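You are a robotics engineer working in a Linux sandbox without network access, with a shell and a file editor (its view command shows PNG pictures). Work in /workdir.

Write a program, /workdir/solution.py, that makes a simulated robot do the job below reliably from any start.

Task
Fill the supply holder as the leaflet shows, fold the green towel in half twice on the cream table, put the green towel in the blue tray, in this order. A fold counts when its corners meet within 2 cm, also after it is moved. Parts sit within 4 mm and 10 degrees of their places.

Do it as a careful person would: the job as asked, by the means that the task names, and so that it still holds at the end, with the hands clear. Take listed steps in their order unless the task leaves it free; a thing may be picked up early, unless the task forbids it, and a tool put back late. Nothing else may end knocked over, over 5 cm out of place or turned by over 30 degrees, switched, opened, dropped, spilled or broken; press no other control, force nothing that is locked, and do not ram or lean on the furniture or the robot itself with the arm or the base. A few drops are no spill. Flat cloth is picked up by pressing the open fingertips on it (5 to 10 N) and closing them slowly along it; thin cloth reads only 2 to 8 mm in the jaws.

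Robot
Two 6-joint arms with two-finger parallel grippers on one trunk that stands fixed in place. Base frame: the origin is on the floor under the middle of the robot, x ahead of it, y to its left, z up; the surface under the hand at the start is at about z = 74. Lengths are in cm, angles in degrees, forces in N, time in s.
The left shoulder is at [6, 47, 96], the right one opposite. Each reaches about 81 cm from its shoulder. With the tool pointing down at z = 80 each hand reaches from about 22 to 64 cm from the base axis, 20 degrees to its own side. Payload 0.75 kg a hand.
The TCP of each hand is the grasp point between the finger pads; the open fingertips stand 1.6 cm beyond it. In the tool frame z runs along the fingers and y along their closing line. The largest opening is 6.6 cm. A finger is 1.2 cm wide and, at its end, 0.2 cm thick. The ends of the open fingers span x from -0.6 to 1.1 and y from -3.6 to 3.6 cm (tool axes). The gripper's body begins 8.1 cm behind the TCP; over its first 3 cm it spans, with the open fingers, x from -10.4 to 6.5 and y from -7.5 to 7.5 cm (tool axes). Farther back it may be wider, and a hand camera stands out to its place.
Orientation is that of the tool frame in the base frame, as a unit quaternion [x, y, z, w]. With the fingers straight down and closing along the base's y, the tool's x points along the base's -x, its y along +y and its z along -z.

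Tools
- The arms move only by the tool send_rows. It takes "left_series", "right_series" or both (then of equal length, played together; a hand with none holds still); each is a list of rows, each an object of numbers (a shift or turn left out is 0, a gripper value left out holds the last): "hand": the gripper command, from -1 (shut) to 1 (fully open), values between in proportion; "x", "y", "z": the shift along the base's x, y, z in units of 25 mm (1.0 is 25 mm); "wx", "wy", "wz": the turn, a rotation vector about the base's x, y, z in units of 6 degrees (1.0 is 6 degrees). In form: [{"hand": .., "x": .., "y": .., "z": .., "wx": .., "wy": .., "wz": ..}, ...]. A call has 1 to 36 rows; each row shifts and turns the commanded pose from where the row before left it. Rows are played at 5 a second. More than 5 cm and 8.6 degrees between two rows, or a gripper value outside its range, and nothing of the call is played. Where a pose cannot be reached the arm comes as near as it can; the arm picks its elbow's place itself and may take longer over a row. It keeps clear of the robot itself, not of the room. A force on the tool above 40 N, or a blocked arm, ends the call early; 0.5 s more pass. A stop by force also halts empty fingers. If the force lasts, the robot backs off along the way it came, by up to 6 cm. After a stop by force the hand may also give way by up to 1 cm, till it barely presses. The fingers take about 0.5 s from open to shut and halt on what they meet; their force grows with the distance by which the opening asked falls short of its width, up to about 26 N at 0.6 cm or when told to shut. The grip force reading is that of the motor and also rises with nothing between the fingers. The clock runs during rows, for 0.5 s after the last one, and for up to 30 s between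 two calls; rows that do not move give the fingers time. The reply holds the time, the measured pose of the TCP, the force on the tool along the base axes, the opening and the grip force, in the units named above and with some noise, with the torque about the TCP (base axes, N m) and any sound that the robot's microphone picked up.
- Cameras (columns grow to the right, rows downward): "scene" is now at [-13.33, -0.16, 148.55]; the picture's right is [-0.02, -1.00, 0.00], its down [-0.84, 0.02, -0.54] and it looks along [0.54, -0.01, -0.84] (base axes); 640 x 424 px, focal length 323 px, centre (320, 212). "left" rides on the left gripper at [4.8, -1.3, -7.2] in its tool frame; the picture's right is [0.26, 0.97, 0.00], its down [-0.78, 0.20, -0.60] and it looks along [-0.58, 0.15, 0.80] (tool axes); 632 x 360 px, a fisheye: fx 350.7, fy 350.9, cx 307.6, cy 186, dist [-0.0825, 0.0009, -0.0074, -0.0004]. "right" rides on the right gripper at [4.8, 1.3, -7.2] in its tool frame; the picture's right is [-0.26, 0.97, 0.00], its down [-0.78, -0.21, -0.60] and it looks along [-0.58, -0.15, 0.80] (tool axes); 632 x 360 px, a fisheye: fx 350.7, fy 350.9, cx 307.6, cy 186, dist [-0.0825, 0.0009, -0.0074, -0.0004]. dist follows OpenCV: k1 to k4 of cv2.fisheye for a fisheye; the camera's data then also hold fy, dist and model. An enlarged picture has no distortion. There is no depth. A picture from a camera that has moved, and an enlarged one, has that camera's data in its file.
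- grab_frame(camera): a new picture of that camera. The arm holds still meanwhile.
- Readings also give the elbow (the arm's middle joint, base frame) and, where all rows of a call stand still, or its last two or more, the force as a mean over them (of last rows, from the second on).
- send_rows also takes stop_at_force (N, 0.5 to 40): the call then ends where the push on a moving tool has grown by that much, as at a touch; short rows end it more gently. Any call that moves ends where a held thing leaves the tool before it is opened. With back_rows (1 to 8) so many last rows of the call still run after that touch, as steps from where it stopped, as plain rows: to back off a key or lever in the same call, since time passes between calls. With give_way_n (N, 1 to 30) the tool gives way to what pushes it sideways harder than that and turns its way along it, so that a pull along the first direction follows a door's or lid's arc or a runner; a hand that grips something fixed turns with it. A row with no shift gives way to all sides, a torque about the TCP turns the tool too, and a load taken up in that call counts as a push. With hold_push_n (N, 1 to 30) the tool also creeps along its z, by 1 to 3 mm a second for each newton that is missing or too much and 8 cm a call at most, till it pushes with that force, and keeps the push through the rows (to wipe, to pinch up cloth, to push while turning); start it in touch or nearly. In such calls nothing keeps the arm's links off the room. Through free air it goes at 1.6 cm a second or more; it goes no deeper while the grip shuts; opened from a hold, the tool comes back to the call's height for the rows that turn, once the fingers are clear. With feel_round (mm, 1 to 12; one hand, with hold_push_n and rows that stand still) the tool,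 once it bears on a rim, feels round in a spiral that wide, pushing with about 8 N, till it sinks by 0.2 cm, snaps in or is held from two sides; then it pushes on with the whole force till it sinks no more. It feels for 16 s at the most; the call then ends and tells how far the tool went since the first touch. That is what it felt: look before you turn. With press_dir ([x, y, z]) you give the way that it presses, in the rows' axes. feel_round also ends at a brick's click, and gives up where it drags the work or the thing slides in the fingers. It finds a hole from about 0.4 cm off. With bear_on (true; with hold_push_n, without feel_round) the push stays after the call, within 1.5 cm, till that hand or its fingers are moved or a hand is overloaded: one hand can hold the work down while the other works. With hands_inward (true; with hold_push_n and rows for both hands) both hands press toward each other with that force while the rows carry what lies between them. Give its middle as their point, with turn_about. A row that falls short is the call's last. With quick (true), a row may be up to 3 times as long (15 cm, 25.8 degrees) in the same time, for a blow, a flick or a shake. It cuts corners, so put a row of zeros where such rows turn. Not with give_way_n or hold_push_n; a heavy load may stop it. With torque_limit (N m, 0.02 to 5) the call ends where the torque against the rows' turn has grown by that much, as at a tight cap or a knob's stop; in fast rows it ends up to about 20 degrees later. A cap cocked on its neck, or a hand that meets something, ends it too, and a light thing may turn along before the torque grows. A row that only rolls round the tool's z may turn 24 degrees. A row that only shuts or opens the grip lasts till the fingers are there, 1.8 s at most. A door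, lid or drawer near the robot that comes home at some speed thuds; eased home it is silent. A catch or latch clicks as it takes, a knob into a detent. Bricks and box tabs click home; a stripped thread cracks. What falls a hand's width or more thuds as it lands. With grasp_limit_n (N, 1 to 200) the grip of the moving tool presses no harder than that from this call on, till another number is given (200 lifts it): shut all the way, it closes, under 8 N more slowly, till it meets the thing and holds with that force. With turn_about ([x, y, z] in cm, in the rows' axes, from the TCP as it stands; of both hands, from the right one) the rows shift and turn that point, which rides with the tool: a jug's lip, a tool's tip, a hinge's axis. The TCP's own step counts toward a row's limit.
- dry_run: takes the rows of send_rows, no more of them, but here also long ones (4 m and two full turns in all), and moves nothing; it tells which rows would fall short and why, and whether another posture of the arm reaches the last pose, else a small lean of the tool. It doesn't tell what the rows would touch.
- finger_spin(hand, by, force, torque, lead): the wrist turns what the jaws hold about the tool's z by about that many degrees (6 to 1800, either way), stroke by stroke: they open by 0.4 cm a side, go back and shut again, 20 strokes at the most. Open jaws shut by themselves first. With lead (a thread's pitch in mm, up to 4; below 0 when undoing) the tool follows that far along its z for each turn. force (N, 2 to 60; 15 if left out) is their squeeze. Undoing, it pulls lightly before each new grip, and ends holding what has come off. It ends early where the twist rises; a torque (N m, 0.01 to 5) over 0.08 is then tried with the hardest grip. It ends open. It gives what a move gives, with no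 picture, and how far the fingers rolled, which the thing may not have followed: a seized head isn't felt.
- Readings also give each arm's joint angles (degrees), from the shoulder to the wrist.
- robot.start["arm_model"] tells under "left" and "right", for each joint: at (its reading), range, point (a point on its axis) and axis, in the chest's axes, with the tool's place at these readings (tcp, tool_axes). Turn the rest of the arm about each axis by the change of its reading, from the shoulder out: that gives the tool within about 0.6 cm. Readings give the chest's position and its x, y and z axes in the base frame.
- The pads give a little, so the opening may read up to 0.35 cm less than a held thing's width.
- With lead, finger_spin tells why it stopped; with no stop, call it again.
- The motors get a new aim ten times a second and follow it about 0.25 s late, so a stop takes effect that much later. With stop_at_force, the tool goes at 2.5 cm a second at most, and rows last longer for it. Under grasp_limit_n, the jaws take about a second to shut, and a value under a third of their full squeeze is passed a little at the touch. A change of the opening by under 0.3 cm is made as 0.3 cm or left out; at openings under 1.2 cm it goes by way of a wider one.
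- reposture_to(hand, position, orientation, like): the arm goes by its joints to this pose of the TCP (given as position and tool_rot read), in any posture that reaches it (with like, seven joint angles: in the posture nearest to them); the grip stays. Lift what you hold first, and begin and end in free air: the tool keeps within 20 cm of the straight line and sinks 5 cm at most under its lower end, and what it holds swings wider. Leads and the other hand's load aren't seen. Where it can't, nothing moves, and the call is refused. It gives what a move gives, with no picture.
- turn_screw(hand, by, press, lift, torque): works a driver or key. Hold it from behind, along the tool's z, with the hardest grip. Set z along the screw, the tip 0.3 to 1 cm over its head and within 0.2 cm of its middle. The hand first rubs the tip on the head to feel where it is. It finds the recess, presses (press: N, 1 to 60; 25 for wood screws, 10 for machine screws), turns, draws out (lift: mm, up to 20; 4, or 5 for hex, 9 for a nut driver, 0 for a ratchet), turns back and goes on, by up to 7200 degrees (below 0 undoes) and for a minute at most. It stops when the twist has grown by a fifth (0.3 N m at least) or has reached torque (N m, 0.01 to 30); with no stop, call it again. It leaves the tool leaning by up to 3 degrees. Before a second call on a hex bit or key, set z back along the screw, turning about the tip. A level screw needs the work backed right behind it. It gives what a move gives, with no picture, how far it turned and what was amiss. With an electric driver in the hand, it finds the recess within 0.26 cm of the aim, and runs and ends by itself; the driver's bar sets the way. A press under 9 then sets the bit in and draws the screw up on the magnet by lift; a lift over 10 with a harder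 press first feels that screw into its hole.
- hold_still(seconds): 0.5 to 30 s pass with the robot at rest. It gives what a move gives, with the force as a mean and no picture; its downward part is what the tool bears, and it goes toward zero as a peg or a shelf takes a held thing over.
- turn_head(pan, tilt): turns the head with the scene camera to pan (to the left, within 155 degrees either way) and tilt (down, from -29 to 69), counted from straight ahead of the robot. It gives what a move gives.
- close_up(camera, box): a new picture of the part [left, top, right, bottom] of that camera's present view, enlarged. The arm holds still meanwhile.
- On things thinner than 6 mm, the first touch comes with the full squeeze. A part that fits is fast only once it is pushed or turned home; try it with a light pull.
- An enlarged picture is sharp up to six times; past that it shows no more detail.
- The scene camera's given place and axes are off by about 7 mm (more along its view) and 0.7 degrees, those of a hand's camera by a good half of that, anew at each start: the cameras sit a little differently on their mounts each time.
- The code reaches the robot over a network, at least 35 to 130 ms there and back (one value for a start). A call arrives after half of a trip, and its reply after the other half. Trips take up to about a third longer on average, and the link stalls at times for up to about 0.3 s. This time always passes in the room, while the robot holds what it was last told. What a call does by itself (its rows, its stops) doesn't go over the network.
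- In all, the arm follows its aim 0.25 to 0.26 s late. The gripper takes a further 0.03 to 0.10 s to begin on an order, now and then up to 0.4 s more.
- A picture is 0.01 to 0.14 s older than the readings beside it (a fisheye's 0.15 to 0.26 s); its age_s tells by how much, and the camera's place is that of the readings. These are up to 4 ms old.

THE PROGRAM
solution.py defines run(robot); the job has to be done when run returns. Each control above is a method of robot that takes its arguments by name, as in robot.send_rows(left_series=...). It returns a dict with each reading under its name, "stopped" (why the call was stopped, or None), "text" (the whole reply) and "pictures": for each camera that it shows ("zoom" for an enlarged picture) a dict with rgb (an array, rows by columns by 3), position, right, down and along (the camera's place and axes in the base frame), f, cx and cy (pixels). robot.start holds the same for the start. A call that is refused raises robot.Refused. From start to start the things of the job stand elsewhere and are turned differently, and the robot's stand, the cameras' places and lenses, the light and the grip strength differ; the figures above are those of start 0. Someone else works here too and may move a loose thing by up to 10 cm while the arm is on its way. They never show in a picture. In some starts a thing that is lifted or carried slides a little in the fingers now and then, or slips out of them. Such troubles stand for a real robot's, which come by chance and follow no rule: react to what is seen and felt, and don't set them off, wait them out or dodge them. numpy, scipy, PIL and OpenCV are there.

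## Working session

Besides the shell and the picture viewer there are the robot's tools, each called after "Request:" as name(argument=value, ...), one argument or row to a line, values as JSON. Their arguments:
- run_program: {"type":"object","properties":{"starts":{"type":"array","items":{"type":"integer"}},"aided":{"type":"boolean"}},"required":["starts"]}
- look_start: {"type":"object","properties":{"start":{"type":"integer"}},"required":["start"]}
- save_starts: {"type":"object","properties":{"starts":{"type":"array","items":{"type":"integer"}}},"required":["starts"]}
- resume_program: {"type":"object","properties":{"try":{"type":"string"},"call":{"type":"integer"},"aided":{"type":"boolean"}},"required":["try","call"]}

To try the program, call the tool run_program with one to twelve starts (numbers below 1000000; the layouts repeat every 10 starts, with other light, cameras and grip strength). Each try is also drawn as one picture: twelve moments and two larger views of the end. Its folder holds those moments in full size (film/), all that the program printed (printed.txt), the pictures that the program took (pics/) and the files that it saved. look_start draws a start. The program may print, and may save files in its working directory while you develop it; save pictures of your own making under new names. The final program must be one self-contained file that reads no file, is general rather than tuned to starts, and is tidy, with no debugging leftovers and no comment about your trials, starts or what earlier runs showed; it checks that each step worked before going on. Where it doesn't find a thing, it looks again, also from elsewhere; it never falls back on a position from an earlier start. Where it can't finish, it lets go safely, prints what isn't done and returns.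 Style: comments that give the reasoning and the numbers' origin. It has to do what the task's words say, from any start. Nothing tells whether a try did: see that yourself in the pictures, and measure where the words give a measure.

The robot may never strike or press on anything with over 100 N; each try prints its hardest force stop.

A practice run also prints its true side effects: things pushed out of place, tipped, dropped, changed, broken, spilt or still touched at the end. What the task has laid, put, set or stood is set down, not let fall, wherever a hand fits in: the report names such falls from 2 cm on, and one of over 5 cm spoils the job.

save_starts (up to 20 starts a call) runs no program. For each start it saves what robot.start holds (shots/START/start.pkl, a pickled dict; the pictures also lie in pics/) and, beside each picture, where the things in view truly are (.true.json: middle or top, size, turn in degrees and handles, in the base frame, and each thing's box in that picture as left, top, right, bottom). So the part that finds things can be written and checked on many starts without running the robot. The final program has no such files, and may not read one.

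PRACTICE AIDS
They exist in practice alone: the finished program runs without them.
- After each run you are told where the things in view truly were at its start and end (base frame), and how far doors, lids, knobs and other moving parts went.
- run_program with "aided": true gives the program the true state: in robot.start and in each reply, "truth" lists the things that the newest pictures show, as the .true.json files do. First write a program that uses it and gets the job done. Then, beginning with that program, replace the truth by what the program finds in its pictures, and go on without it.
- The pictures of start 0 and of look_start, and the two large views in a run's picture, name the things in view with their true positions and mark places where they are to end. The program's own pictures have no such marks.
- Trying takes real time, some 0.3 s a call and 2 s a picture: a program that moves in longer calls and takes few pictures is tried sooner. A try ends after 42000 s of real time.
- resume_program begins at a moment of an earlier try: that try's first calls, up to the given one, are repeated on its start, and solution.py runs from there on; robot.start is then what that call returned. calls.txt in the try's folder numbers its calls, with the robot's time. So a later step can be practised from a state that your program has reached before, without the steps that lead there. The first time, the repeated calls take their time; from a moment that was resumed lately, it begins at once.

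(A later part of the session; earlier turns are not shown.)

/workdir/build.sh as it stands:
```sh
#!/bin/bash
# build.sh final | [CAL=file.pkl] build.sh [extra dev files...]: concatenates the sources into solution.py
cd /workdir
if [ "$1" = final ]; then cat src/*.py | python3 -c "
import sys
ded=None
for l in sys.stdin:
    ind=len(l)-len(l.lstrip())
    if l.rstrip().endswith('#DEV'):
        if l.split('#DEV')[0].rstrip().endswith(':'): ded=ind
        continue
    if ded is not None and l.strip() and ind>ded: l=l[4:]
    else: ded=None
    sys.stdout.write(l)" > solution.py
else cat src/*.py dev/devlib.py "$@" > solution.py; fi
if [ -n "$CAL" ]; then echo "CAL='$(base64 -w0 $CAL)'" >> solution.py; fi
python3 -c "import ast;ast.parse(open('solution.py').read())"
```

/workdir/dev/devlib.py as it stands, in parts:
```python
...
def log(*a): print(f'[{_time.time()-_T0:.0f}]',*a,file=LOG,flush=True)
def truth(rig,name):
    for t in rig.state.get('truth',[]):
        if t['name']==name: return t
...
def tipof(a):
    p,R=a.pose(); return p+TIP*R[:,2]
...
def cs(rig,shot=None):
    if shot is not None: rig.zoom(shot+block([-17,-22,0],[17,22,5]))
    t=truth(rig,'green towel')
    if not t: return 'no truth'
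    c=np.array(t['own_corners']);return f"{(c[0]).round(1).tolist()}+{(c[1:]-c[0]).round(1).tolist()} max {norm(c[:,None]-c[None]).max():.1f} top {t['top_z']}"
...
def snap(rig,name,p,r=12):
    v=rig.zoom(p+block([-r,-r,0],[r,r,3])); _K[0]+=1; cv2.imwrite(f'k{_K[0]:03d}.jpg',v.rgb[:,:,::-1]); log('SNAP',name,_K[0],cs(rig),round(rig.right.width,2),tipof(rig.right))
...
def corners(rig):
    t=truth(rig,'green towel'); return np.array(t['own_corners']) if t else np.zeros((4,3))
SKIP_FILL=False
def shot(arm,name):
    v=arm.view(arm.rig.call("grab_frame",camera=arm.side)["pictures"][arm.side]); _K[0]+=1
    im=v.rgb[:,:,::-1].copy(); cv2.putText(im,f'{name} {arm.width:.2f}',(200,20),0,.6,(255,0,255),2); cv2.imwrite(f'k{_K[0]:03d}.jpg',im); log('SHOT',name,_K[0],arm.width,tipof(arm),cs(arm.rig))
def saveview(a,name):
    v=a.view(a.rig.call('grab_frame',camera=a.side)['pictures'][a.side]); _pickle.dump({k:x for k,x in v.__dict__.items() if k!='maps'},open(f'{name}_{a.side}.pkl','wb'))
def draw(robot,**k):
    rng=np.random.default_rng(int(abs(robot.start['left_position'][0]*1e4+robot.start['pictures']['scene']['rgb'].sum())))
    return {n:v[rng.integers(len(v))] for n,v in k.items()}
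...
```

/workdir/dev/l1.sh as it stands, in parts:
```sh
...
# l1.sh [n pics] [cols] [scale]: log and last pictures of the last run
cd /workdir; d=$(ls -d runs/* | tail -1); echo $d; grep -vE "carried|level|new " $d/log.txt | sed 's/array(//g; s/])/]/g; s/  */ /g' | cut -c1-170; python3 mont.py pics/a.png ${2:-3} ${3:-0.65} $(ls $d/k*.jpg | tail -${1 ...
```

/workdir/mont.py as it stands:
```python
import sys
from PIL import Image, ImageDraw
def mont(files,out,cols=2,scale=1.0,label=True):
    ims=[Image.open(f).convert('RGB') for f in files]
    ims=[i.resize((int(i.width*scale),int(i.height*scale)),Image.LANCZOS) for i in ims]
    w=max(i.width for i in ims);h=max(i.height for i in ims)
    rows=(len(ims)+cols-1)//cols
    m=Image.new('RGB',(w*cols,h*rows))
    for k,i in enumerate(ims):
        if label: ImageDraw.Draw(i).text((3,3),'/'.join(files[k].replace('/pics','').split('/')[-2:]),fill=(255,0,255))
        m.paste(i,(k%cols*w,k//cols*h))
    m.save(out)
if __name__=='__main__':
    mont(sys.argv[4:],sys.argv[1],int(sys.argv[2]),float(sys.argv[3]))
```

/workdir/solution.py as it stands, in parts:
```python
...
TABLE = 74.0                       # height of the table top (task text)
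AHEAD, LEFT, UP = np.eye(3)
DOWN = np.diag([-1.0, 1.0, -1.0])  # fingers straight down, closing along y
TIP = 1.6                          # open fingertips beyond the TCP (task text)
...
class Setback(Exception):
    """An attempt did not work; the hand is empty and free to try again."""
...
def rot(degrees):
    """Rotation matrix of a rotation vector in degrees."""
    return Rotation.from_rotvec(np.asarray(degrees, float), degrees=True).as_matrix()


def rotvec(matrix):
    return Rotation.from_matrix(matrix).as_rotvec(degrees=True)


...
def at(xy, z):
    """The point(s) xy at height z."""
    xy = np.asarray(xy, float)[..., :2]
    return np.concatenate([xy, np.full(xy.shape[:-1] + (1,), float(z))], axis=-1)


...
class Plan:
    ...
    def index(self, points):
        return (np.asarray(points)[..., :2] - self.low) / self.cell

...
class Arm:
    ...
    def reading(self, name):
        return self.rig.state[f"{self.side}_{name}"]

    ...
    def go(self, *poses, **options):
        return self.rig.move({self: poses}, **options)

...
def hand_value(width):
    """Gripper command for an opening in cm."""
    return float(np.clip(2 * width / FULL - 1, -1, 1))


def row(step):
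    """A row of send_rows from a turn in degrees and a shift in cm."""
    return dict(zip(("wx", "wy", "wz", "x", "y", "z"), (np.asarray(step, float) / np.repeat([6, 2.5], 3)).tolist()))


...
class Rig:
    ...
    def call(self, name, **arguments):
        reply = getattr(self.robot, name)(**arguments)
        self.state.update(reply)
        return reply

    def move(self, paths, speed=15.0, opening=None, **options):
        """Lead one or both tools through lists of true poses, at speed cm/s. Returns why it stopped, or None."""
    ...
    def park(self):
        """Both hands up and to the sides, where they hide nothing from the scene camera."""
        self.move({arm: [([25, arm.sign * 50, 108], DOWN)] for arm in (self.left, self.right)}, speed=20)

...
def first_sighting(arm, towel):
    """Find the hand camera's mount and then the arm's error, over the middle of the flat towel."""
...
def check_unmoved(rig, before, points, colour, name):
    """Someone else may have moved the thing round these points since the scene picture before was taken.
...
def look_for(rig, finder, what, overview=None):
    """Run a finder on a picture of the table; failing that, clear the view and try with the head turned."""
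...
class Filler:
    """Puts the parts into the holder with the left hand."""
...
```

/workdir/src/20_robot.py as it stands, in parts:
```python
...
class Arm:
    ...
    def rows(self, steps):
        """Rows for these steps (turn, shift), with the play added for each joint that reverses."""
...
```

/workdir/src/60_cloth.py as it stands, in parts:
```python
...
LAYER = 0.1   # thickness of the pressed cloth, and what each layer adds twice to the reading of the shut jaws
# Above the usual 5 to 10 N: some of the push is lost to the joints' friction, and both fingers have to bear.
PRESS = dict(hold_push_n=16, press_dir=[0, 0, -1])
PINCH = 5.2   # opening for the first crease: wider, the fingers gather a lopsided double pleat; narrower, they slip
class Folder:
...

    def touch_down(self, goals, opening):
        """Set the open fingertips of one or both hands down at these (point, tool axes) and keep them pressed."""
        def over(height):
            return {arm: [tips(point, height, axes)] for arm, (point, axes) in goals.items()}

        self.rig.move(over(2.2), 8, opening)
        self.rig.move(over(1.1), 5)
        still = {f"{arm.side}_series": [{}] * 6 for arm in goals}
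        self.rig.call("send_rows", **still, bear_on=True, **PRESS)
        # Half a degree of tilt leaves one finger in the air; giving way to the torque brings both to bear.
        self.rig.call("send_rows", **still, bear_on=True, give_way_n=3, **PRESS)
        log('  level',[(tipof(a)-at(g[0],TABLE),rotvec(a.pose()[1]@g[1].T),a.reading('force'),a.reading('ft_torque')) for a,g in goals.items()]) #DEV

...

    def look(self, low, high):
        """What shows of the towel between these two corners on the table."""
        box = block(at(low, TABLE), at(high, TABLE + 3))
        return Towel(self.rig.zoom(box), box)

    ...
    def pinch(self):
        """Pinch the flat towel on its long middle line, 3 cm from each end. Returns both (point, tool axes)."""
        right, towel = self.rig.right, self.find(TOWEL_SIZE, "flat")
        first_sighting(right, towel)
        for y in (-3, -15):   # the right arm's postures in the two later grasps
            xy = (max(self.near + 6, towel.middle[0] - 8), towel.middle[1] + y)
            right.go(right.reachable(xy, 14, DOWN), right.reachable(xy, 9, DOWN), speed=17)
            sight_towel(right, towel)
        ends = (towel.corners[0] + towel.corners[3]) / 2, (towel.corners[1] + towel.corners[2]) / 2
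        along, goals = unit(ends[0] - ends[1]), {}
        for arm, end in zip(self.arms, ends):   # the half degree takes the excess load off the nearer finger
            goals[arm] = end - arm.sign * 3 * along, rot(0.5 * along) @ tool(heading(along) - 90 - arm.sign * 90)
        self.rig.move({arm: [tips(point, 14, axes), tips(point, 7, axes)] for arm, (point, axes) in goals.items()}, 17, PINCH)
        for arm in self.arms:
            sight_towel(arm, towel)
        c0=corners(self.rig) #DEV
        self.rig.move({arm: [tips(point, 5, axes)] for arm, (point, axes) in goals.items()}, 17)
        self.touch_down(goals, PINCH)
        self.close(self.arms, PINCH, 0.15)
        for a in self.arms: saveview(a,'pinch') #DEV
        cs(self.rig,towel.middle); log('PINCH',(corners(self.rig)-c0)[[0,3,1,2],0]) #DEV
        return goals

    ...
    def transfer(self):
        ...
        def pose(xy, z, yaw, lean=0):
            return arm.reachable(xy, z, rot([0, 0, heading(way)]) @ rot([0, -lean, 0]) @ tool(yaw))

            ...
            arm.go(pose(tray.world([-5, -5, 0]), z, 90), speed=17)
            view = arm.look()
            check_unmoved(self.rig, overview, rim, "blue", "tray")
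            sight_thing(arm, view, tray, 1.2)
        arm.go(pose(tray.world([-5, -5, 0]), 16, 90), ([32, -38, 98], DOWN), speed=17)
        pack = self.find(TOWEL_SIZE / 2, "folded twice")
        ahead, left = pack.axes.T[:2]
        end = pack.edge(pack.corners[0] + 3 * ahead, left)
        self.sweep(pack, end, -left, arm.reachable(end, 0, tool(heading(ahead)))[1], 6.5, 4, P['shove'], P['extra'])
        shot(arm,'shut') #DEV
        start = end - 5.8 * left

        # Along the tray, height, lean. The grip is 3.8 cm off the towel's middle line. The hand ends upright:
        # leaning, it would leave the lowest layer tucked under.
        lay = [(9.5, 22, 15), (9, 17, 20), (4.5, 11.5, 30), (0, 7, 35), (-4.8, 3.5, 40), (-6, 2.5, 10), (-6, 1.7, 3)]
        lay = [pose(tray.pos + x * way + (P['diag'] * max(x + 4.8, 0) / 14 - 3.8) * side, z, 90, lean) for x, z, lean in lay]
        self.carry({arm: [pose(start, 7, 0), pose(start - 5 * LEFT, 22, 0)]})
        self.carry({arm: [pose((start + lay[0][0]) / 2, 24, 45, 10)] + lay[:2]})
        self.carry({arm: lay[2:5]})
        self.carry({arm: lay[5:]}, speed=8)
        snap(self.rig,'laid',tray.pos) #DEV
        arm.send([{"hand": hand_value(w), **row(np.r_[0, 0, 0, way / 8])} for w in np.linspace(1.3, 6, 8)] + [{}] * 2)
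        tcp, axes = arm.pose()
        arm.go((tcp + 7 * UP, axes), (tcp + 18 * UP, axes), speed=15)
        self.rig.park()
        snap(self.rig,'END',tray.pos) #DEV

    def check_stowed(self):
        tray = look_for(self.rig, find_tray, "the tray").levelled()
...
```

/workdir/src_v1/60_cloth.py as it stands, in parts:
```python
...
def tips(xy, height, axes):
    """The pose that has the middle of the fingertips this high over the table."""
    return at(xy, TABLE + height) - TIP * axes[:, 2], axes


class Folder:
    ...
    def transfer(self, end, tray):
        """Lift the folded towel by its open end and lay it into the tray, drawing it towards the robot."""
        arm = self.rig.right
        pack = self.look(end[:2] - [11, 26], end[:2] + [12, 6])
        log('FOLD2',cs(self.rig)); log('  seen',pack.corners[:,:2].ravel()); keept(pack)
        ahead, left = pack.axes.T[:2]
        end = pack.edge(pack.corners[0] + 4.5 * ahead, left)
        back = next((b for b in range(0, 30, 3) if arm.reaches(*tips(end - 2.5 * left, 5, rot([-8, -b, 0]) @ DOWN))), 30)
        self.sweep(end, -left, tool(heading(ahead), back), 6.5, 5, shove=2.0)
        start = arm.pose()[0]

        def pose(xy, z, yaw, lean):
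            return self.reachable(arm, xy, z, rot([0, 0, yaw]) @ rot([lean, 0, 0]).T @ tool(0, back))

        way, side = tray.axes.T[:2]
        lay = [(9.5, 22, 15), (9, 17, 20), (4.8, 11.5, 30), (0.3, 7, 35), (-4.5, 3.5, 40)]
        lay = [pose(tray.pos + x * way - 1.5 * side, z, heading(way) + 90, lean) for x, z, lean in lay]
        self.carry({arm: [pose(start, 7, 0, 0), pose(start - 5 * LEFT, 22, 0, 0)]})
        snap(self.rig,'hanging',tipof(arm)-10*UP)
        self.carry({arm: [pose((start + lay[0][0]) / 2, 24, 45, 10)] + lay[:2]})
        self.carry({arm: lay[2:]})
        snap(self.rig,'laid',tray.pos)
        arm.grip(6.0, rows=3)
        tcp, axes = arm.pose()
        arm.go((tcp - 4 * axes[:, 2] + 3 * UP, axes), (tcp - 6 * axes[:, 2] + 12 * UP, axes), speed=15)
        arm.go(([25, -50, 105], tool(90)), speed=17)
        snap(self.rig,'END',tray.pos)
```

```bash
cd /workdir; for s in 214 216 219 223; do echo == $s; grep -E "PR |SEEN folded|closing|SHOT shut|SNAP END" runs/064_start$s/log.txt | sed 's/array//g; s/SEEN folded twice \[[^]]*\] \[[^]]*\]/S2/; s/SEEN folded once \[[^]]*\] \[[^]]*\]/S1/; s/^\[[0-9]*\] *//' | cut -c1-170; done
```

```text
== 214
closing None [0.56, 0.53]
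S1 [34.5, 20.7, 74.1]+[[-0.9, -40.1, 0.1], [-0.2, -41.5, 0.0], [0.4, -1.5, 0.0]] max 41.5 top 75.8
closing None [1.02]
S2 [33.5, -0.6, 74.2]+[[-0.7, -0.2, 0.0], [0.9, -0.6, 0.7], [1.1, 0.0, -0.1]] max 1.8 top 76.7
PR start (1.5, 0, 16) w 6.41 tilt 3.73 inner 5.68 0.7 outer -0.71 0.28 F [-0.9, -2.8, 16.0] T [0.04, 0.23, 0.08]
PR three (1.5, 0, 16) w 4.58 tilt 3.95 inner 5.7 0.61 outer 1.13 0.29 F [2.0, 7.6, 12.3] T [-0.28, 0.06, -0.07]
PR moved [1.49 0.91 1.   1.59]
S2 [33.7, -1.2, 74.2]+[[-0.8, -0.2, 0.0], [0.5, -0.6, 0.9], [1.2, -0.2, -0.1]] max 2.0 top 76.7
PR start (1.5, 3, 16) w 6.41 tilt 3.74 inner 5.71 0.67 outer -0.68 0.25 F [-3.4, -7.0, 14.3] T [0.14, 0.08, 0.01]
PR three (1.5, 3, 16) w 4.66 tilt 5.58 inner 5.46 0.76 outer 0.83 0.3 F [3.8, 10.4, 10.8] T [0.35, 0.08, -0.09]
PR moved [1.31 0.63 0.32 1.11]
S2 [33.9, -1.6, 74.1]+[[-0.9, -0.1, 0.0], [0.2, -0.5, 1.0], [1.3, -0.2, 0.0]] max 2.2 top 76.7
PR start (0, 0, 16) w 6.35 tilt 4.09 inner 5.53 0.73 outer -0.81 0.28 F [-0.5, -3.1, 17.0] T [0.16, 0.27, 0.12]
PR three (0, 0, 16) w 4.73 tilt 4.21 inner 4.83 0.64 outer 0.11 0.3 F [2.0, 5.0, 13.1] T [-0.33, 0.12, -0.01]
PR moved [ 0.63  0.13 -0.28  0.32]
S2 [33.8, -2.2, 74.1]+[[-1.0, 0.0, 0.1], [0.1, -0.5, 0.7], [1.3, 0.0, 0.0]] max 2.3 top 76.6
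PR start (1.5, 5, 16) w 6.44 tilt 3.87 inner 5.95 0.72 outer -0.47 0.29 F [-2.2, -1.5, 16.7] T [0.18, 0.25, 0.2]
PR three (1.5, 5, 16) w 4.74 tilt 7.7 inner 5.9 0.91 outer 1.2 0.28 F [-0.9, 4.9, 13.0] T [0.54, 0.11, -0.08]
PR moved [1.51 0.95 0.44 1.43]
S2 [34.0, -1.6, 74.2]+[[-1.1, -0.1, 0.1], [0.0, -0.4, 0.5], [1.2, -0.1, -0.1]] max 2.3 top 76.4
S2 [34.0, -1.6, 74.2]+[[-1.1, -0.1, 0.1], [0.0, -0.4, 0.5], [1.2, -0.1, -0.1]] max 2.3 top 76.4
closing None [0.73]
SHOT shut 16 0.73 [35.75 -6.58 74.52] [34.9, -6.9, 74.8]+[[-0.8, 0.7, 0.3], [-0.3, 0.2, 4.3], [1.4, 0.0, -0.5]] max 5.1 top 79.2
SNAP END 18 [33.8, -37.7, 74.5]+[[-0.6, -0.5, 0.0], [-0.3, 0.2, 0.6], [0.5, 1.9, 0.0]] max 2.6 top 77.7 6.02 [ 25.19 -49.75 106.97]
== 216
closing stopped in row 10 (left hand): the held thing left the tool; the commanded pose is now the measured one [0.49, 0.49]
S1 [33.8, 21.3, 74.1]+[[-0.2, -40.0, 0.1], [0.4, -41.5, 0.0], [0.5, -1.5, 0.0]] max 41.5 top 75.8
closing None [0.3]
S2 [33.1, 1.0, 74.3]+[[-0.5, -0.7, 0.2], [0.0, -0.5, 0.5], [0.5, -1.4, -0.2]] max 1.5 top 76.8
PR start (2.5, 5, 16) w 6.38 tilt 3.27 inner 5.7 0.6 outer -0.67 0.23 F [0.7, -1.8, 15.8] T [-0.01, 0.27, 0.06]
PR three (2.5, 5, 16) w 4.52 tilt 6.46 inner 6.05 0.77 outer 1.56 0.26 F [2.0, 2.2, -0.2] T [-0.08, -0.01, -0.01]
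PR moved [1.02 0.61 0.9  0.4 ]
S2 [34.3, 2.8, 74.2]+[[-0.7, -0.6, 0.2], [-0.3, -0.4, 0.2], [0.1, -1.4, -0.1]] max 1.4 top 76.8
PR start (0, 0, 8) w 6.35 tilt 3.72 inner 5.65 0.62 outer -0.69 0.21 F [-0.5, -1.9, 17.4] T [0.16, 0.25, 0.14]
PR three (0, 0, 8) w 4.75 tilt 4.4 inner 5.26 0.59 outer 0.53 0.23 F [2.7, 7.1, 8.9] T [0.06, 0.1, -0.07]
PR moved [ 0.5  -0.02  0.19 -0.41]
S2 [34.2, 2.4, 74.1]+[[-0.8, -0.5, 0.1], [-0.6, -0.7, 0.3], [0.1, -1.2, 0.0]] max 1.2 top 76.8
PR start (1.5, 0, 16) w 6.38 tilt 4.06 inner 5.72 0.66 outer -0.64 0.21 F [-2.8, -7.0, 15.8] T [0.15, 0.24, 0.14]
PR three (1.5, 0, 16) w 4.67 tilt 3.51 inner 5.95 0.59 outer 1.29 0.31 F [3.7, 8.2, 13.0] T [-0.24, 0.2, -0.12]
PR moved [1.61 0.79 0.8  0.6 ]
S2 [33.6, 1.0, 74.1]+[[-0.7, -0.3, 0.1], [-0.5, -0.3, 0.3], [0.3, -1.1, 0.0]] max 1.3 top 76.8
PR start (1.5, 3, 16) w 6.35 tilt 4.11 inner 5.84 0.69 outer -0.5 0.23 F [-4.3, -8.0, 16.9] T [0.3, 0.15, 0.15]
PR three (1.5, 3, 16) w 4.6 tilt 5.54 inner 5.65 0.7 outer 1.07 0.26 F [0.7, 2.2, 1.7] T [-0.05, 0.04, 0.05]
PR moved [1.4  0.61 0.7  0.5 ]
S2 [34.8, 2.6, 74.1]+[[-0.9, -0.2, 0.1], [-0.7, -0.3, 0.3], [0.0, -1.1, 0.0]] max 1.3 top 76.8
S2 [34.8, 2.6, 74.1]+[[-0.9, -0.2, 0.1], [-0.7, -0.3, 0.3], [0.0, -1.1, 0.0]] max 1.3 top 76.8
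closing None [0.95]
SHOT shut 16 0.95 [35.49 -3.98 74.49] [34.1, -2.9, 74.2]+[[-0.5, 0.3, 0.5], [-0.3, 0.4, 0.5], [0.1, -0.1, -0.1]] max 0.9 top 77.6
SNAP END 18 [28.7, -38.6, 74.5]+[[0.8, -0.9, 0.1], [0.9, -0.5, 0.4], [1.7, 0.2, 0.0]] max 1.7 top 76.9 6.0 [ 25.23 -50.01 106.93]
== 219
closing None [0.35, 0.45]
S1 [33.6, 20.9, 74.1]+[[-0.8, -40.2, 0.1], [0.3, -41.6, 0.0], [0.6, -1.7, 0.0]] max 41.6 top 75.9
closing None [0.63]
S2 [32.1, 0.9, 74.3]+[[-0.4, -0.8, 0.2], [0.6, -0.5, 0.4], [0.7, -1.4, -0.2]] max 1.6 top 76.3
PR start (0, 2, 16) w 6.4 tilt 4.01 inner 5.72 0.66 outer -0.67 0.22 F [-1.2, -3.1, 16.4] T [0.22, 0.17, 0.11]
PR three (0, 2, 16) w 4.69 tilt 5.73 inner 5.06 0.71 outer 0.39 0.24 F [-1.7, -2.6, 14.5] T [0.44, 0.15, -0.05]
PR moved [ 0.02 -0.37 -0.19 -0.69]
S2 [32.4, 1.3, 74.1]+[[-0.5, -0.6, 0.3], [0.2, -0.5, 0.4], [0.5, -1.2, 0.0]] max 1.3 top 76.2
PR start (0.8, 2, 8) w 6.4 tilt 3.8 inner 5.65 0.68 outer -0.74 0.26 F [-0.9, -2.7, 17.6] T [0.23, 0.31, 0.13]
PR three (0.8, 2, 8) w 4.62 tilt 5.54 inner 5.34 0.7 outer 0.74 0.25 F [4.2, 7.5, 8.1] T [0.41, 0.01, -0.08]
PR moved [0.51 0.21 0.3  0.3 ]
S2 [32.5, 1.2, 74.1]+[[-0.7, -0.6, 0.2], [0.0, -0.5, 0.4], [0.5, -1.2, 0.0]] max 1.4 top 76.2
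PR start (2.5, 5, 16) w 6.4 tilt 4.05 inner 5.81 0.67 outer -0.58 0.22 F [-0.1, -1.8, 16.1] T [0.21, 0.26, 0.12]
PR three (2.5, 5, 16) w 4.76 tilt 6.74 inner 6.07 0.86 outer 1.35 0.3 F [5.6, 14.8, 9.3] T [0.64, 0.11, -0.17]
PR moved [1.7 1.2 1.2 0.8]
S2 [32.3, 0.8, 74.1]+[[-0.7, -0.6, 0.1], [0.0, -0.5, 0.4], [0.6, -1.2, 0.0]] max 1.4 top 76.2
PR start (0, 0, 8) w 6.4 tilt 3.84 inner 5.71 0.66 outer -0.68 0.23 F [-3.7, -7.5, 14.9] T [0.22, 0.18, 0.06]
PR three (0, 0, 8) w 4.72 tilt 4.86 inner 5.35 0.66 outer 0.64 0.26 F [1.3, 2.8, 6.7] T [-0.04, 0.03, -0.04]
PR moved [ 0.99  0.4   0.5  -0.01]
S2 [32.0, 0.1, 74.1]+[[-0.7, -0.4, 0.1], [-0.3, -0.6, 0.4], [0.6, -1.0, 0.0]] max 1.4 top 76.1
S2 [32.0, 0.1, 74.1]+[[-0.7, -0.4, 0.1], [-0.3, -0.6, 0.4], [0.6, -1.0, 0.0]] max 1.4 top 76.1
closing None [0.84]
SHOT shut 16 0.84 [34.24 -4.93 74.51] [32.4, -5.0, 75.4]+[[-0.7, 0.4, 0.6], [-0.3, 0.3, 0.8], [1.2, 0.0, -0.5]] max 2.2 top 78.4
SNAP END 18 [33.7, -38.2, 74.5]+[[0.2, -0.3, 0.2], [0.3, 0.2, 0.5], [1.5, 0.2, 0.0]] max 1.5 top 77.3 6.05 [ 25.35 -50.   107.03]
== 223
closing None [0.21, 0.49]
S1 [35.0, 20.8, 74.1]+[[-0.2, -40.1, 0.1], [0.8, -41.5, 0.0], [0.4, -1.5, 0.0]] max 41.5 top 75.8
closing None [0.84]
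S2 [33.6, 0.9, 74.2]+[[-0.5, -0.3, 0.2], [0.4, -0.1, 0.8], [0.6, -1.4, -0.1]] max 1.6 top 76.3
PR start (1.5, 0, 16) w 6.4 tilt 3.9 inner 5.51 0.72 outer -0.87 0.29 F [-3.8, -7.2, 14.8] T [0.2, 0.15, 0.03]
PR three (1.5, 0, 16) w 4.69 tilt 3.71 inner 5.77 0.63 outer 1.09 0.33 F [3.2, 7.2, 12.6] T [-0.33, 0.12, -0.07]
PR moved [1.   0.6  0.89 0.39]
S2 [33.9, 0.2, 74.1]+[[-0.6, 0.0, 0.1], [0.2, 0.1, 0.4], [0.3, -1.1, 0.0]] max 1.4 top 76.2
PR start (1.5, 3, 16) w 6.4 tilt 3.37 inner 5.79 0.67 outer -0.6 0.29 F [-0.8, -3.2, 15.7] T [0.09, 0.17, 0.05]
PR three (1.5, 3, 16) w 4.56 tilt 5.37 inner 5.72 0.75 outer 1.18 0.32 F [-0.3, -1.4, 1.4] T [0.03, 0.05, 0.02]
PR moved [0.9  0.62 1.09 0.1 ]
S2 [35.0, 2.0, 74.1]+[[-0.6, -0.1, 0.1], [0.2, 0.0, 0.2], [0.2, -1.2, 0.0]] max 1.4 top 76.2
PR start (0, 0, 16) w 6.38 tilt 3.64 inner 5.81 0.7 outer -0.55 0.3 F [0.0, -1.9, 15.9] T [0.17, 0.22, 0.2]
PR three (0, 0, 16) w 4.72 tilt 3.99 inner 5.31 0.59 outer 0.6 0.27 F [-1.8, -0.4, 12.4] T [-0.03, 0.09, 0.04]
PR moved [ 0.5   0.49  0.49 -0.4 ]
S2 [34.9, 1.4, 74.1]+[[-0.6, 0.1, 0.2], [0.1, 0.1, 0.3], [0.2, -1.1, 0.0]] max 1.5 top 76.2
PR start (1.5, 5, 16) w 6.31 tilt 4.11 inner 5.86 0.72 outer -0.44 0.26 F [-1.6, -1.5, 16.1] T [0.23, 0.23, 0.12]
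PR three (1.5, 5, 16) w 4.69 tilt 7.22 inner 5.97 0.9 outer 1.32 0.31 F [-0.6, 4.1, 11.5] T [0.59, 0.0, -0.06]
PR moved [1.2  1.2  1.2  0.39]
S2 [35.2, 1.7, 74.1]+[[-0.7, 0.1, 0.2], [0.1, 0.2, 0.2], [0.2, -1.1, 0.0]] max 1.5 top 76.1
S2 [35.2, 1.7, 74.1]+[[-0.7, 0.1, 0.2], [0.1, 0.2, 0.2], [0.2, -1.1, 0.0]] max 1.5 top 76.1
closing None [1.04]
SHOT shut 16 1.04 [35.27 -3.57 74.63] [35.2, -3.1, 74.3]+[[-0.8, 0.0, 0.4], [0.0, 0.2, 0.6], [0.4, 0.2, 0.4]] max 1.2 top 77.3
SNAP END 18 [35.2, -38.6, 74.5]+[[-0.3, -0.4, 0.1], [-0.1, 0.9, 0.2], [2.1, -0.4, 0.0]] max 2.6 top 76.7 5.99 [ 25.4  -49.85 106.81]
```

```bash
cd /workdir
grep SHOT runs/064_start219/log.txt runs/064_start223/log.txt | cut -c1-70; python3 mont.py pics/a.png 3 0.7 runs/064_start219/k0{05,07,09,11,16}.jpg runs/064_start223/k0{05,07,11,16}.jpg; grep -n "HALF\|class Tray" -A0 src/15_things.py; sed -n '/class Tray/,/^def /p' src/15_things.py | head -40
```

```text
runs/064_start219/log.txt:[687] SHOT 0 2 16 5 4.69 [35.01 -1.46 74.48]
runs/064_start219/log.txt:[787] SHOT 0.8 2 8 7 4.62 [34.94 -1.71 74.48
runs/064_start219/log.txt:[862] SHOT 2.5 5 16 9 4.76 [34.38 -2.37 74.5
runs/064_start219/log.txt:[939] SHOT 0 0 8 11 4.72 [34.14 -1.96 74.46]
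runs/064_start219/log.txt:[1102] SHOT shut 16 0.84 [34.24 -4.93 74.51]
runs/064_start223/log.txt:[741] SHOT 1.5 0 16 5 4.69 [34.13 -2.39 74.4
runs/064_start223/log.txt:[830] SHOT 1.5 3 16 7 4.56 [34.66 -2.87 74.5
runs/064_start223/log.txt:[916] SHOT 0 0 16 9 4.72 [35.57 -0.9  74.43]
runs/064_start223/log.txt:[1002] SHOT 1.5 5 16 11 4.69 [35.48 -1.97 74
runs/064_start223/log.txt:[1239] SHOT shut 16 1.04 [35.27 -3.57 74.63]
144:class Tray(Solid):
--
147:    HALF, HEIGHT, WALL, FLOOR = np.array([13.0, 10.0]), 3.5, 0.3, 0.4
--
150:        hollow = box_gap(points, at(self.WALL - self.HALF, self.FLOOR), at(self.HALF - self.WALL, 99))
151:        return np.maximum(box_gap(points, at(-self.HALF, 0), at(self.HALF, self.HEIGHT)), -hollow)
--
154:        corners = self.HALF * [[1, 1], [1, -1], [-1, -1], [-1, 1], [1, 1]]
class Tray(Solid):
    """The blue tray, its origin in the middle of its foot and x along its length."""

    HALF, HEIGHT, WALL, FLOOR = np.array([13.0, 10.0]), 3.5, 0.3, 0.4

    def gap(self, points):
        hollow = box_gap(points, at(self.WALL - self.HALF, self.FLOOR), at(self.HALF - self.WALL, 99))
        return np.maximum(box_gap(points, at(-self.HALF, 0), at(self.HALF, self.HEIGHT)), -hollow)

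    def edges(self, eye):
        corners = self.HALF * [[1, 1], [1, -1], [-1, -1], [-1, 1], [1, 1]]
        return np.vstack([line(at(a, z), at(b, z), 0.5) for a, b in zip(corners, corners[1:]) for z in (0, self.HEIGHT)])


# ---------------------------------------------------------------- seeing

# Hue (degrees), saturation and brightness (table = 1) of each colour, once the picture is balanced on the table.
COLOURS = {"red": ((-25, 10), (0.42, 2), (0.2, 9)), "orange": ((15, 34), (0.6, 2), (0.3, 9)),
           "yellow": ((38, 58), (0.56, 2), (0.4, 9)), "green": ((100, 170), (0.3, 2), (0.12, 9)),
           "blue": ((198, 238), (0.33, 2), (0.15, 9)), "wood": ((17, 38), (0.4, 0.7), (0.25, 1.0)),
           "black": ((-99, 999), (-1, 0.5), (-1, 0.42)), "white": ((-99, 999), (-1, 0.19), (0.6, 9)),
           "cream": ((28, 62), (0.15, 0.37), (0.55, 1.5))}
CREAM, PAPER = np.array([1.0, 0.93, 0.75]), np.array([1.1, 1.05, 0.96])   # table and leaflet in the same light


def table_colour(view):
```

View /workdir/pics/a.png

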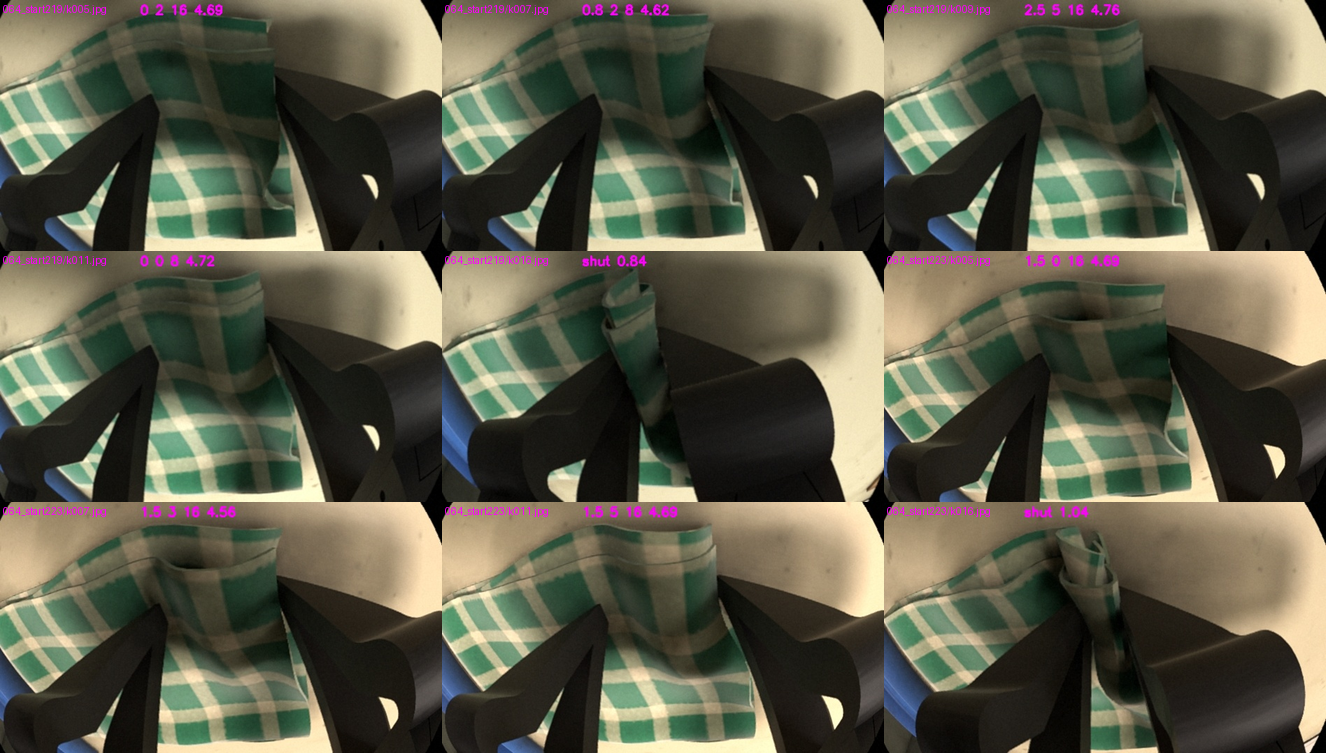

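```bash
cd /workdir; python3 - <<'E'
p='src/60_cloth.py'; s=open(p).read()
a=s.index('    def touch_down'); b=s.index('    def look(self')
s=s[:a]+'''    def press(self, arms, rows=({},) * 6, **options):
        """Play rows for one or both hands while their fingertips bear on what is under them."""
        series = {f"{arm.side}_series": list(rows) for arm in arms}
        return self.rig.call("send_rows", **series, press_dir=[0, 0, -1], **{"hold_push_n": PRESS, **options})["stopped"]

    def touch_down(self, goals, opening, **options):
        """Set the fingertips of one or both hands down at these (point, tool axes) and keep them pressed."""
        for height, speed in ((2.2, 8), (1.1, 5)):
            self.rig.move({arm: [tips(point, height, axes)] for arm, (point, axes) in goals.items()}, speed, opening)
            opening = None
        self.press(goals, bear_on=True, **options)

    def level(self, arms):
        """Half a degree of tilt leaves one finger in the air; giving way to the torque brings both to bear."""
        self.press(arms, bear_on=True, give_way_n=3)
        log('  level',[(tipof(a),rotvec(a.pose()[1]@DOWN.T),a.reading('force'),a.reading('ft_torque')) for a in arms]) #DEV

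    def close(self, arms, opening, steps=np.zeros((11, 6))):
        """Shut the pressed fingers slowly, while the hand makes these steps (turn, shift)."""
        rest = list(zip(np.linspace(opening, 0, 12)[1:], steps))
        # The call ends early whenever the pleat gives, as if something had left the fingers: go on from there.
        while rest and self.press(arms, [{"hand": hand_value(w), **row(step)} for w, step in rest] + [{}], grasp_limit_n=200):
            log('  closing',self.rig.state['stopped'][:60],[a.width for a in arms]) #DEV
            rest = [(w, step) for w, step in rest[1:] if w < max(arm.width for arm in arms) - 0.1]
        self.rig.call("send_rows", **{f"{arm.side}_series": [{"hand": -1}] for arm in arms})
        log('  shut',[(tipof(a),a.width,rotvec(a.pose()[1]@DOWN.T)) for a in arms]) #DEV
        if min(arm.width for arm in arms) < 0.15:
            raise Setback("the fingers have not caught the cloth")

    def sweep(self, seen, edge, inward, axes, opening, layers, square=0.0):
        """Gather all layers at an edge: the outer finger slides on the bare table and pushes them against the
        inner one, which stands still on them. Pinched from above, only the top layer would come.

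        With square, the outer finger alone first pushes that far, which brings the layers' ends level.
        """
        arm, across = self.rig.right, np.cross(inward, UP)
        tilts = np.minimum(np.degrees(np.arctan2((layers + layers // 4) * LAYER, np.linspace(opening, 0, 12))), 8)
        raised = 4 * bool(square)   # degrees more, to keep the inner finger off the cloth
        point, axes = edge + inward * (opening / 2 - 0.7 - raised / 10), rot(across * (tilts[0] + raised)) @ axes
        arm.go(tips(point, 5.5, axes), speed=17, opening=opening)
        check_unmoved(self.rig, seen.view, seen.outline, "green", "towel")
        if square:
            self.touch_down({arm: (point, axes)}, opening, hold_push_n=8)
            log('  down',tipof(arm)-at(point,TABLE),rotvec(arm.pose()[1]@DOWN.T),arm.reading('force')) #DEV
            self.press([arm], [row(np.r_[0, 0, 0, inward * square / 7])] * 7, bear_on=True, hold_push_n=8)
            log('  pushed',tipof(arm)-at(point,TABLE),rotvec(arm.pose()[1]@DOWN.T),arm.reading('force')) #DEV
            turn = across * tilts[0] - rotvec(arm.pose()[1] @ axes.T) - across * (tilts[0] + raised)
            turn = across * (turn @ across)
            self.press([arm], [row(np.r_[turn, np.cross(np.radians(turn), UP * TIP)] / 3)] * 3 + [{}] * 2, bear_on=True)
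        else:
            self.touch_down({arm: (point, axes)}, opening)
        self.level([arm])
        if square: shot(arm,'squared') #DEV
        # Friction holds the fingertips back. A turn of the wrist, which is the softest joint, makes up for that.
        first = bool(square) * (np.arange(11) < 3) / 3
        turns = (np.diff(tilts) + 3 * first)[:, None] * across
        shifts = (opening / 22 + 1.5 * first)[:, None] * inward
        self.close([arm], opening, np.hstack([turns, shifts + np.cross(np.radians(turns), UP * TIP)]))

'''+s[b:]
s=s.replace('PRESS = dict(hold_push_n=16, press_dir=[0, 0, -1])','PRESS = 16')
s=s.replace('''        self.touch_down(goals, PINCH)
        self.close(self.arms, PINCH, 0.15)
        for a in self.arms: saveview(a,'pinch') #DEV
''','''        self.touch_down(goals, PINCH)
        self.level(self.arms)
        self.close(self.arms, PINCH)
''')
s=s.replace("6.5, 4, P['shove'], P['extra'])","P['open'], 4, square=3.4)")
s=s.replace("start = end - 5.8 * left","start = arm.pose()[0]")
s=s.replace("(P['diag'] * max(x + 4.8, 0) / 14 - 3.8) * side","-3.8 * side").replace("x * way + -3.8","x * way - 3.8")
s=s.replace("        snap(self.rig,'END',tray.pos) #DEV\n","        snap(self.rig,'END',tray.pos) #DEV\n        after(self,tray,pose) #DEV\n")
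open(p,'w').write(s)
E
cat >> dev/devlib.py <<'E'
def after(*a): pass
def cloth_only():
    global SKIP_FILL; SKIP_FILL=True
    def cal(s):
        first_sighting(s.arm,look_for(s.rig,find_towel,'towel')); s.rig.park()
    Filler.calibrate=cal
def rel(rig):
    t=truth(rig,'blue tray'); c=corners(rig)
    return (c[0]-t['centre'])[:2] if t else None
E
cat > dev/exp37.py <<'E'
_run=run
def after(self,tray,pose):
    arm=self.rig.right; way,side=tray.axes.T[:2]; log('  rel',rel(self.rig))
    p=tray.pos-P['x0']*way-P['y']*side; R=pose(p,1,90,-18)[1]
    arm.go(pose(p+2*way,14,90,-10),tips(p+0.5*way,5,R),speed=17,opening=0)
    arm.go(tips(p,2.5,R),tips(p,1.3,R),speed=5); log('  Q1 above',tipof(arm)-at(p,TABLE),arm.reading('force'))
    self.press([arm],hold_push_n=P['f'],bear_on=True); log('  Q1 down',tipof(arm)-at(p,TABLE),arm.reading('force'))
    self.press([arm],[row(np.r_[0,0,0,way*0.5])]*8,hold_push_n=P['f']); log('  Q1 end',tipof(arm)-at(p,TABLE),arm.reading('force'))
    shot(arm,'Q1')
    t,R=arm.pose(); arm.go((t+3*UP,R),speed=8); arm.go((t+16*UP,R),speed=17); snap(self.rig,'Q1',tray.pos); log('  rel',rel(self.rig))
    gap=rel(self.rig)[0]+12.7
    p=tray.pos+4*way+2*side; R=pose(p,1,90)[1]
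    arm.go(tips(p,10,R),tips(p,4,R),speed=17); arm.go(tips(p,1.8,R),speed=5)
    self.press([arm],hold_push_n=4,bear_on=True); a=tipof(arm)
    self.press([arm],[row(np.r_[0,0,0,-way*(gap+1.5)/10])]*10,hold_push_n=4); log('  Q2 moved',gap,tipof(arm)-a)
    t,R=arm.pose(); arm.go((t+3*UP,R),speed=8); arm.go((t+16*UP,R),speed=17); self.rig.park(); snap(self.rig,'Q2',tray.pos); log('  rel',rel(self.rig))
def run(robot):
    global P; cloth_only()
    P=draw(robot,short=[3.0],open=[5.6,6.3],x0=[11.2],y=[4.5],f=[3]); log('VAR',P)
    _run(robot)
E
cat > dev/cs.sh <<'E'
#!/bin/bash
# compact cloth summary: cs.sh NNN [pattern]
for d in runs/$1_*; do echo "== ${d#runs/} $(grep VAR $d/log.txt | cut -d' ' -f3- | tr -d "'{}")"; grep -E "${2:-SEEN folded|closing|shut \[|SNAP|SETBACK|TROUBLE}" $d/log.txt | sed 's/array//g; s/SEEN folded twice \[[^]]*\] \[[^]]*\]/S2/; s/SEEN folded once \[[^]]*\] \[[^]]*\]/S1/; s/^\[[0-9]*\] *//; s/, /,/g; s/  */ /g' | uniq | cut -c1-${3:-140}; done
E
./build.sh dev/exp37.py; python3 -c "import ast;ast.parse(open('solution.py').read())"; sed -n '/def sweep/,/def look/p' solution.py | head -5
```

```text
    def sweep(self, seen, edge, inward, axes, opening, layers, square=0.0):
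        """Gather all layers at an edge: the outer finger slides on the bare table and pushes them against the
        inner one, which stands still on them. Pinched from above, only the top layer would come.

        With square, the outer finger alone first pushes that far, which brings the layers' ends level.
```

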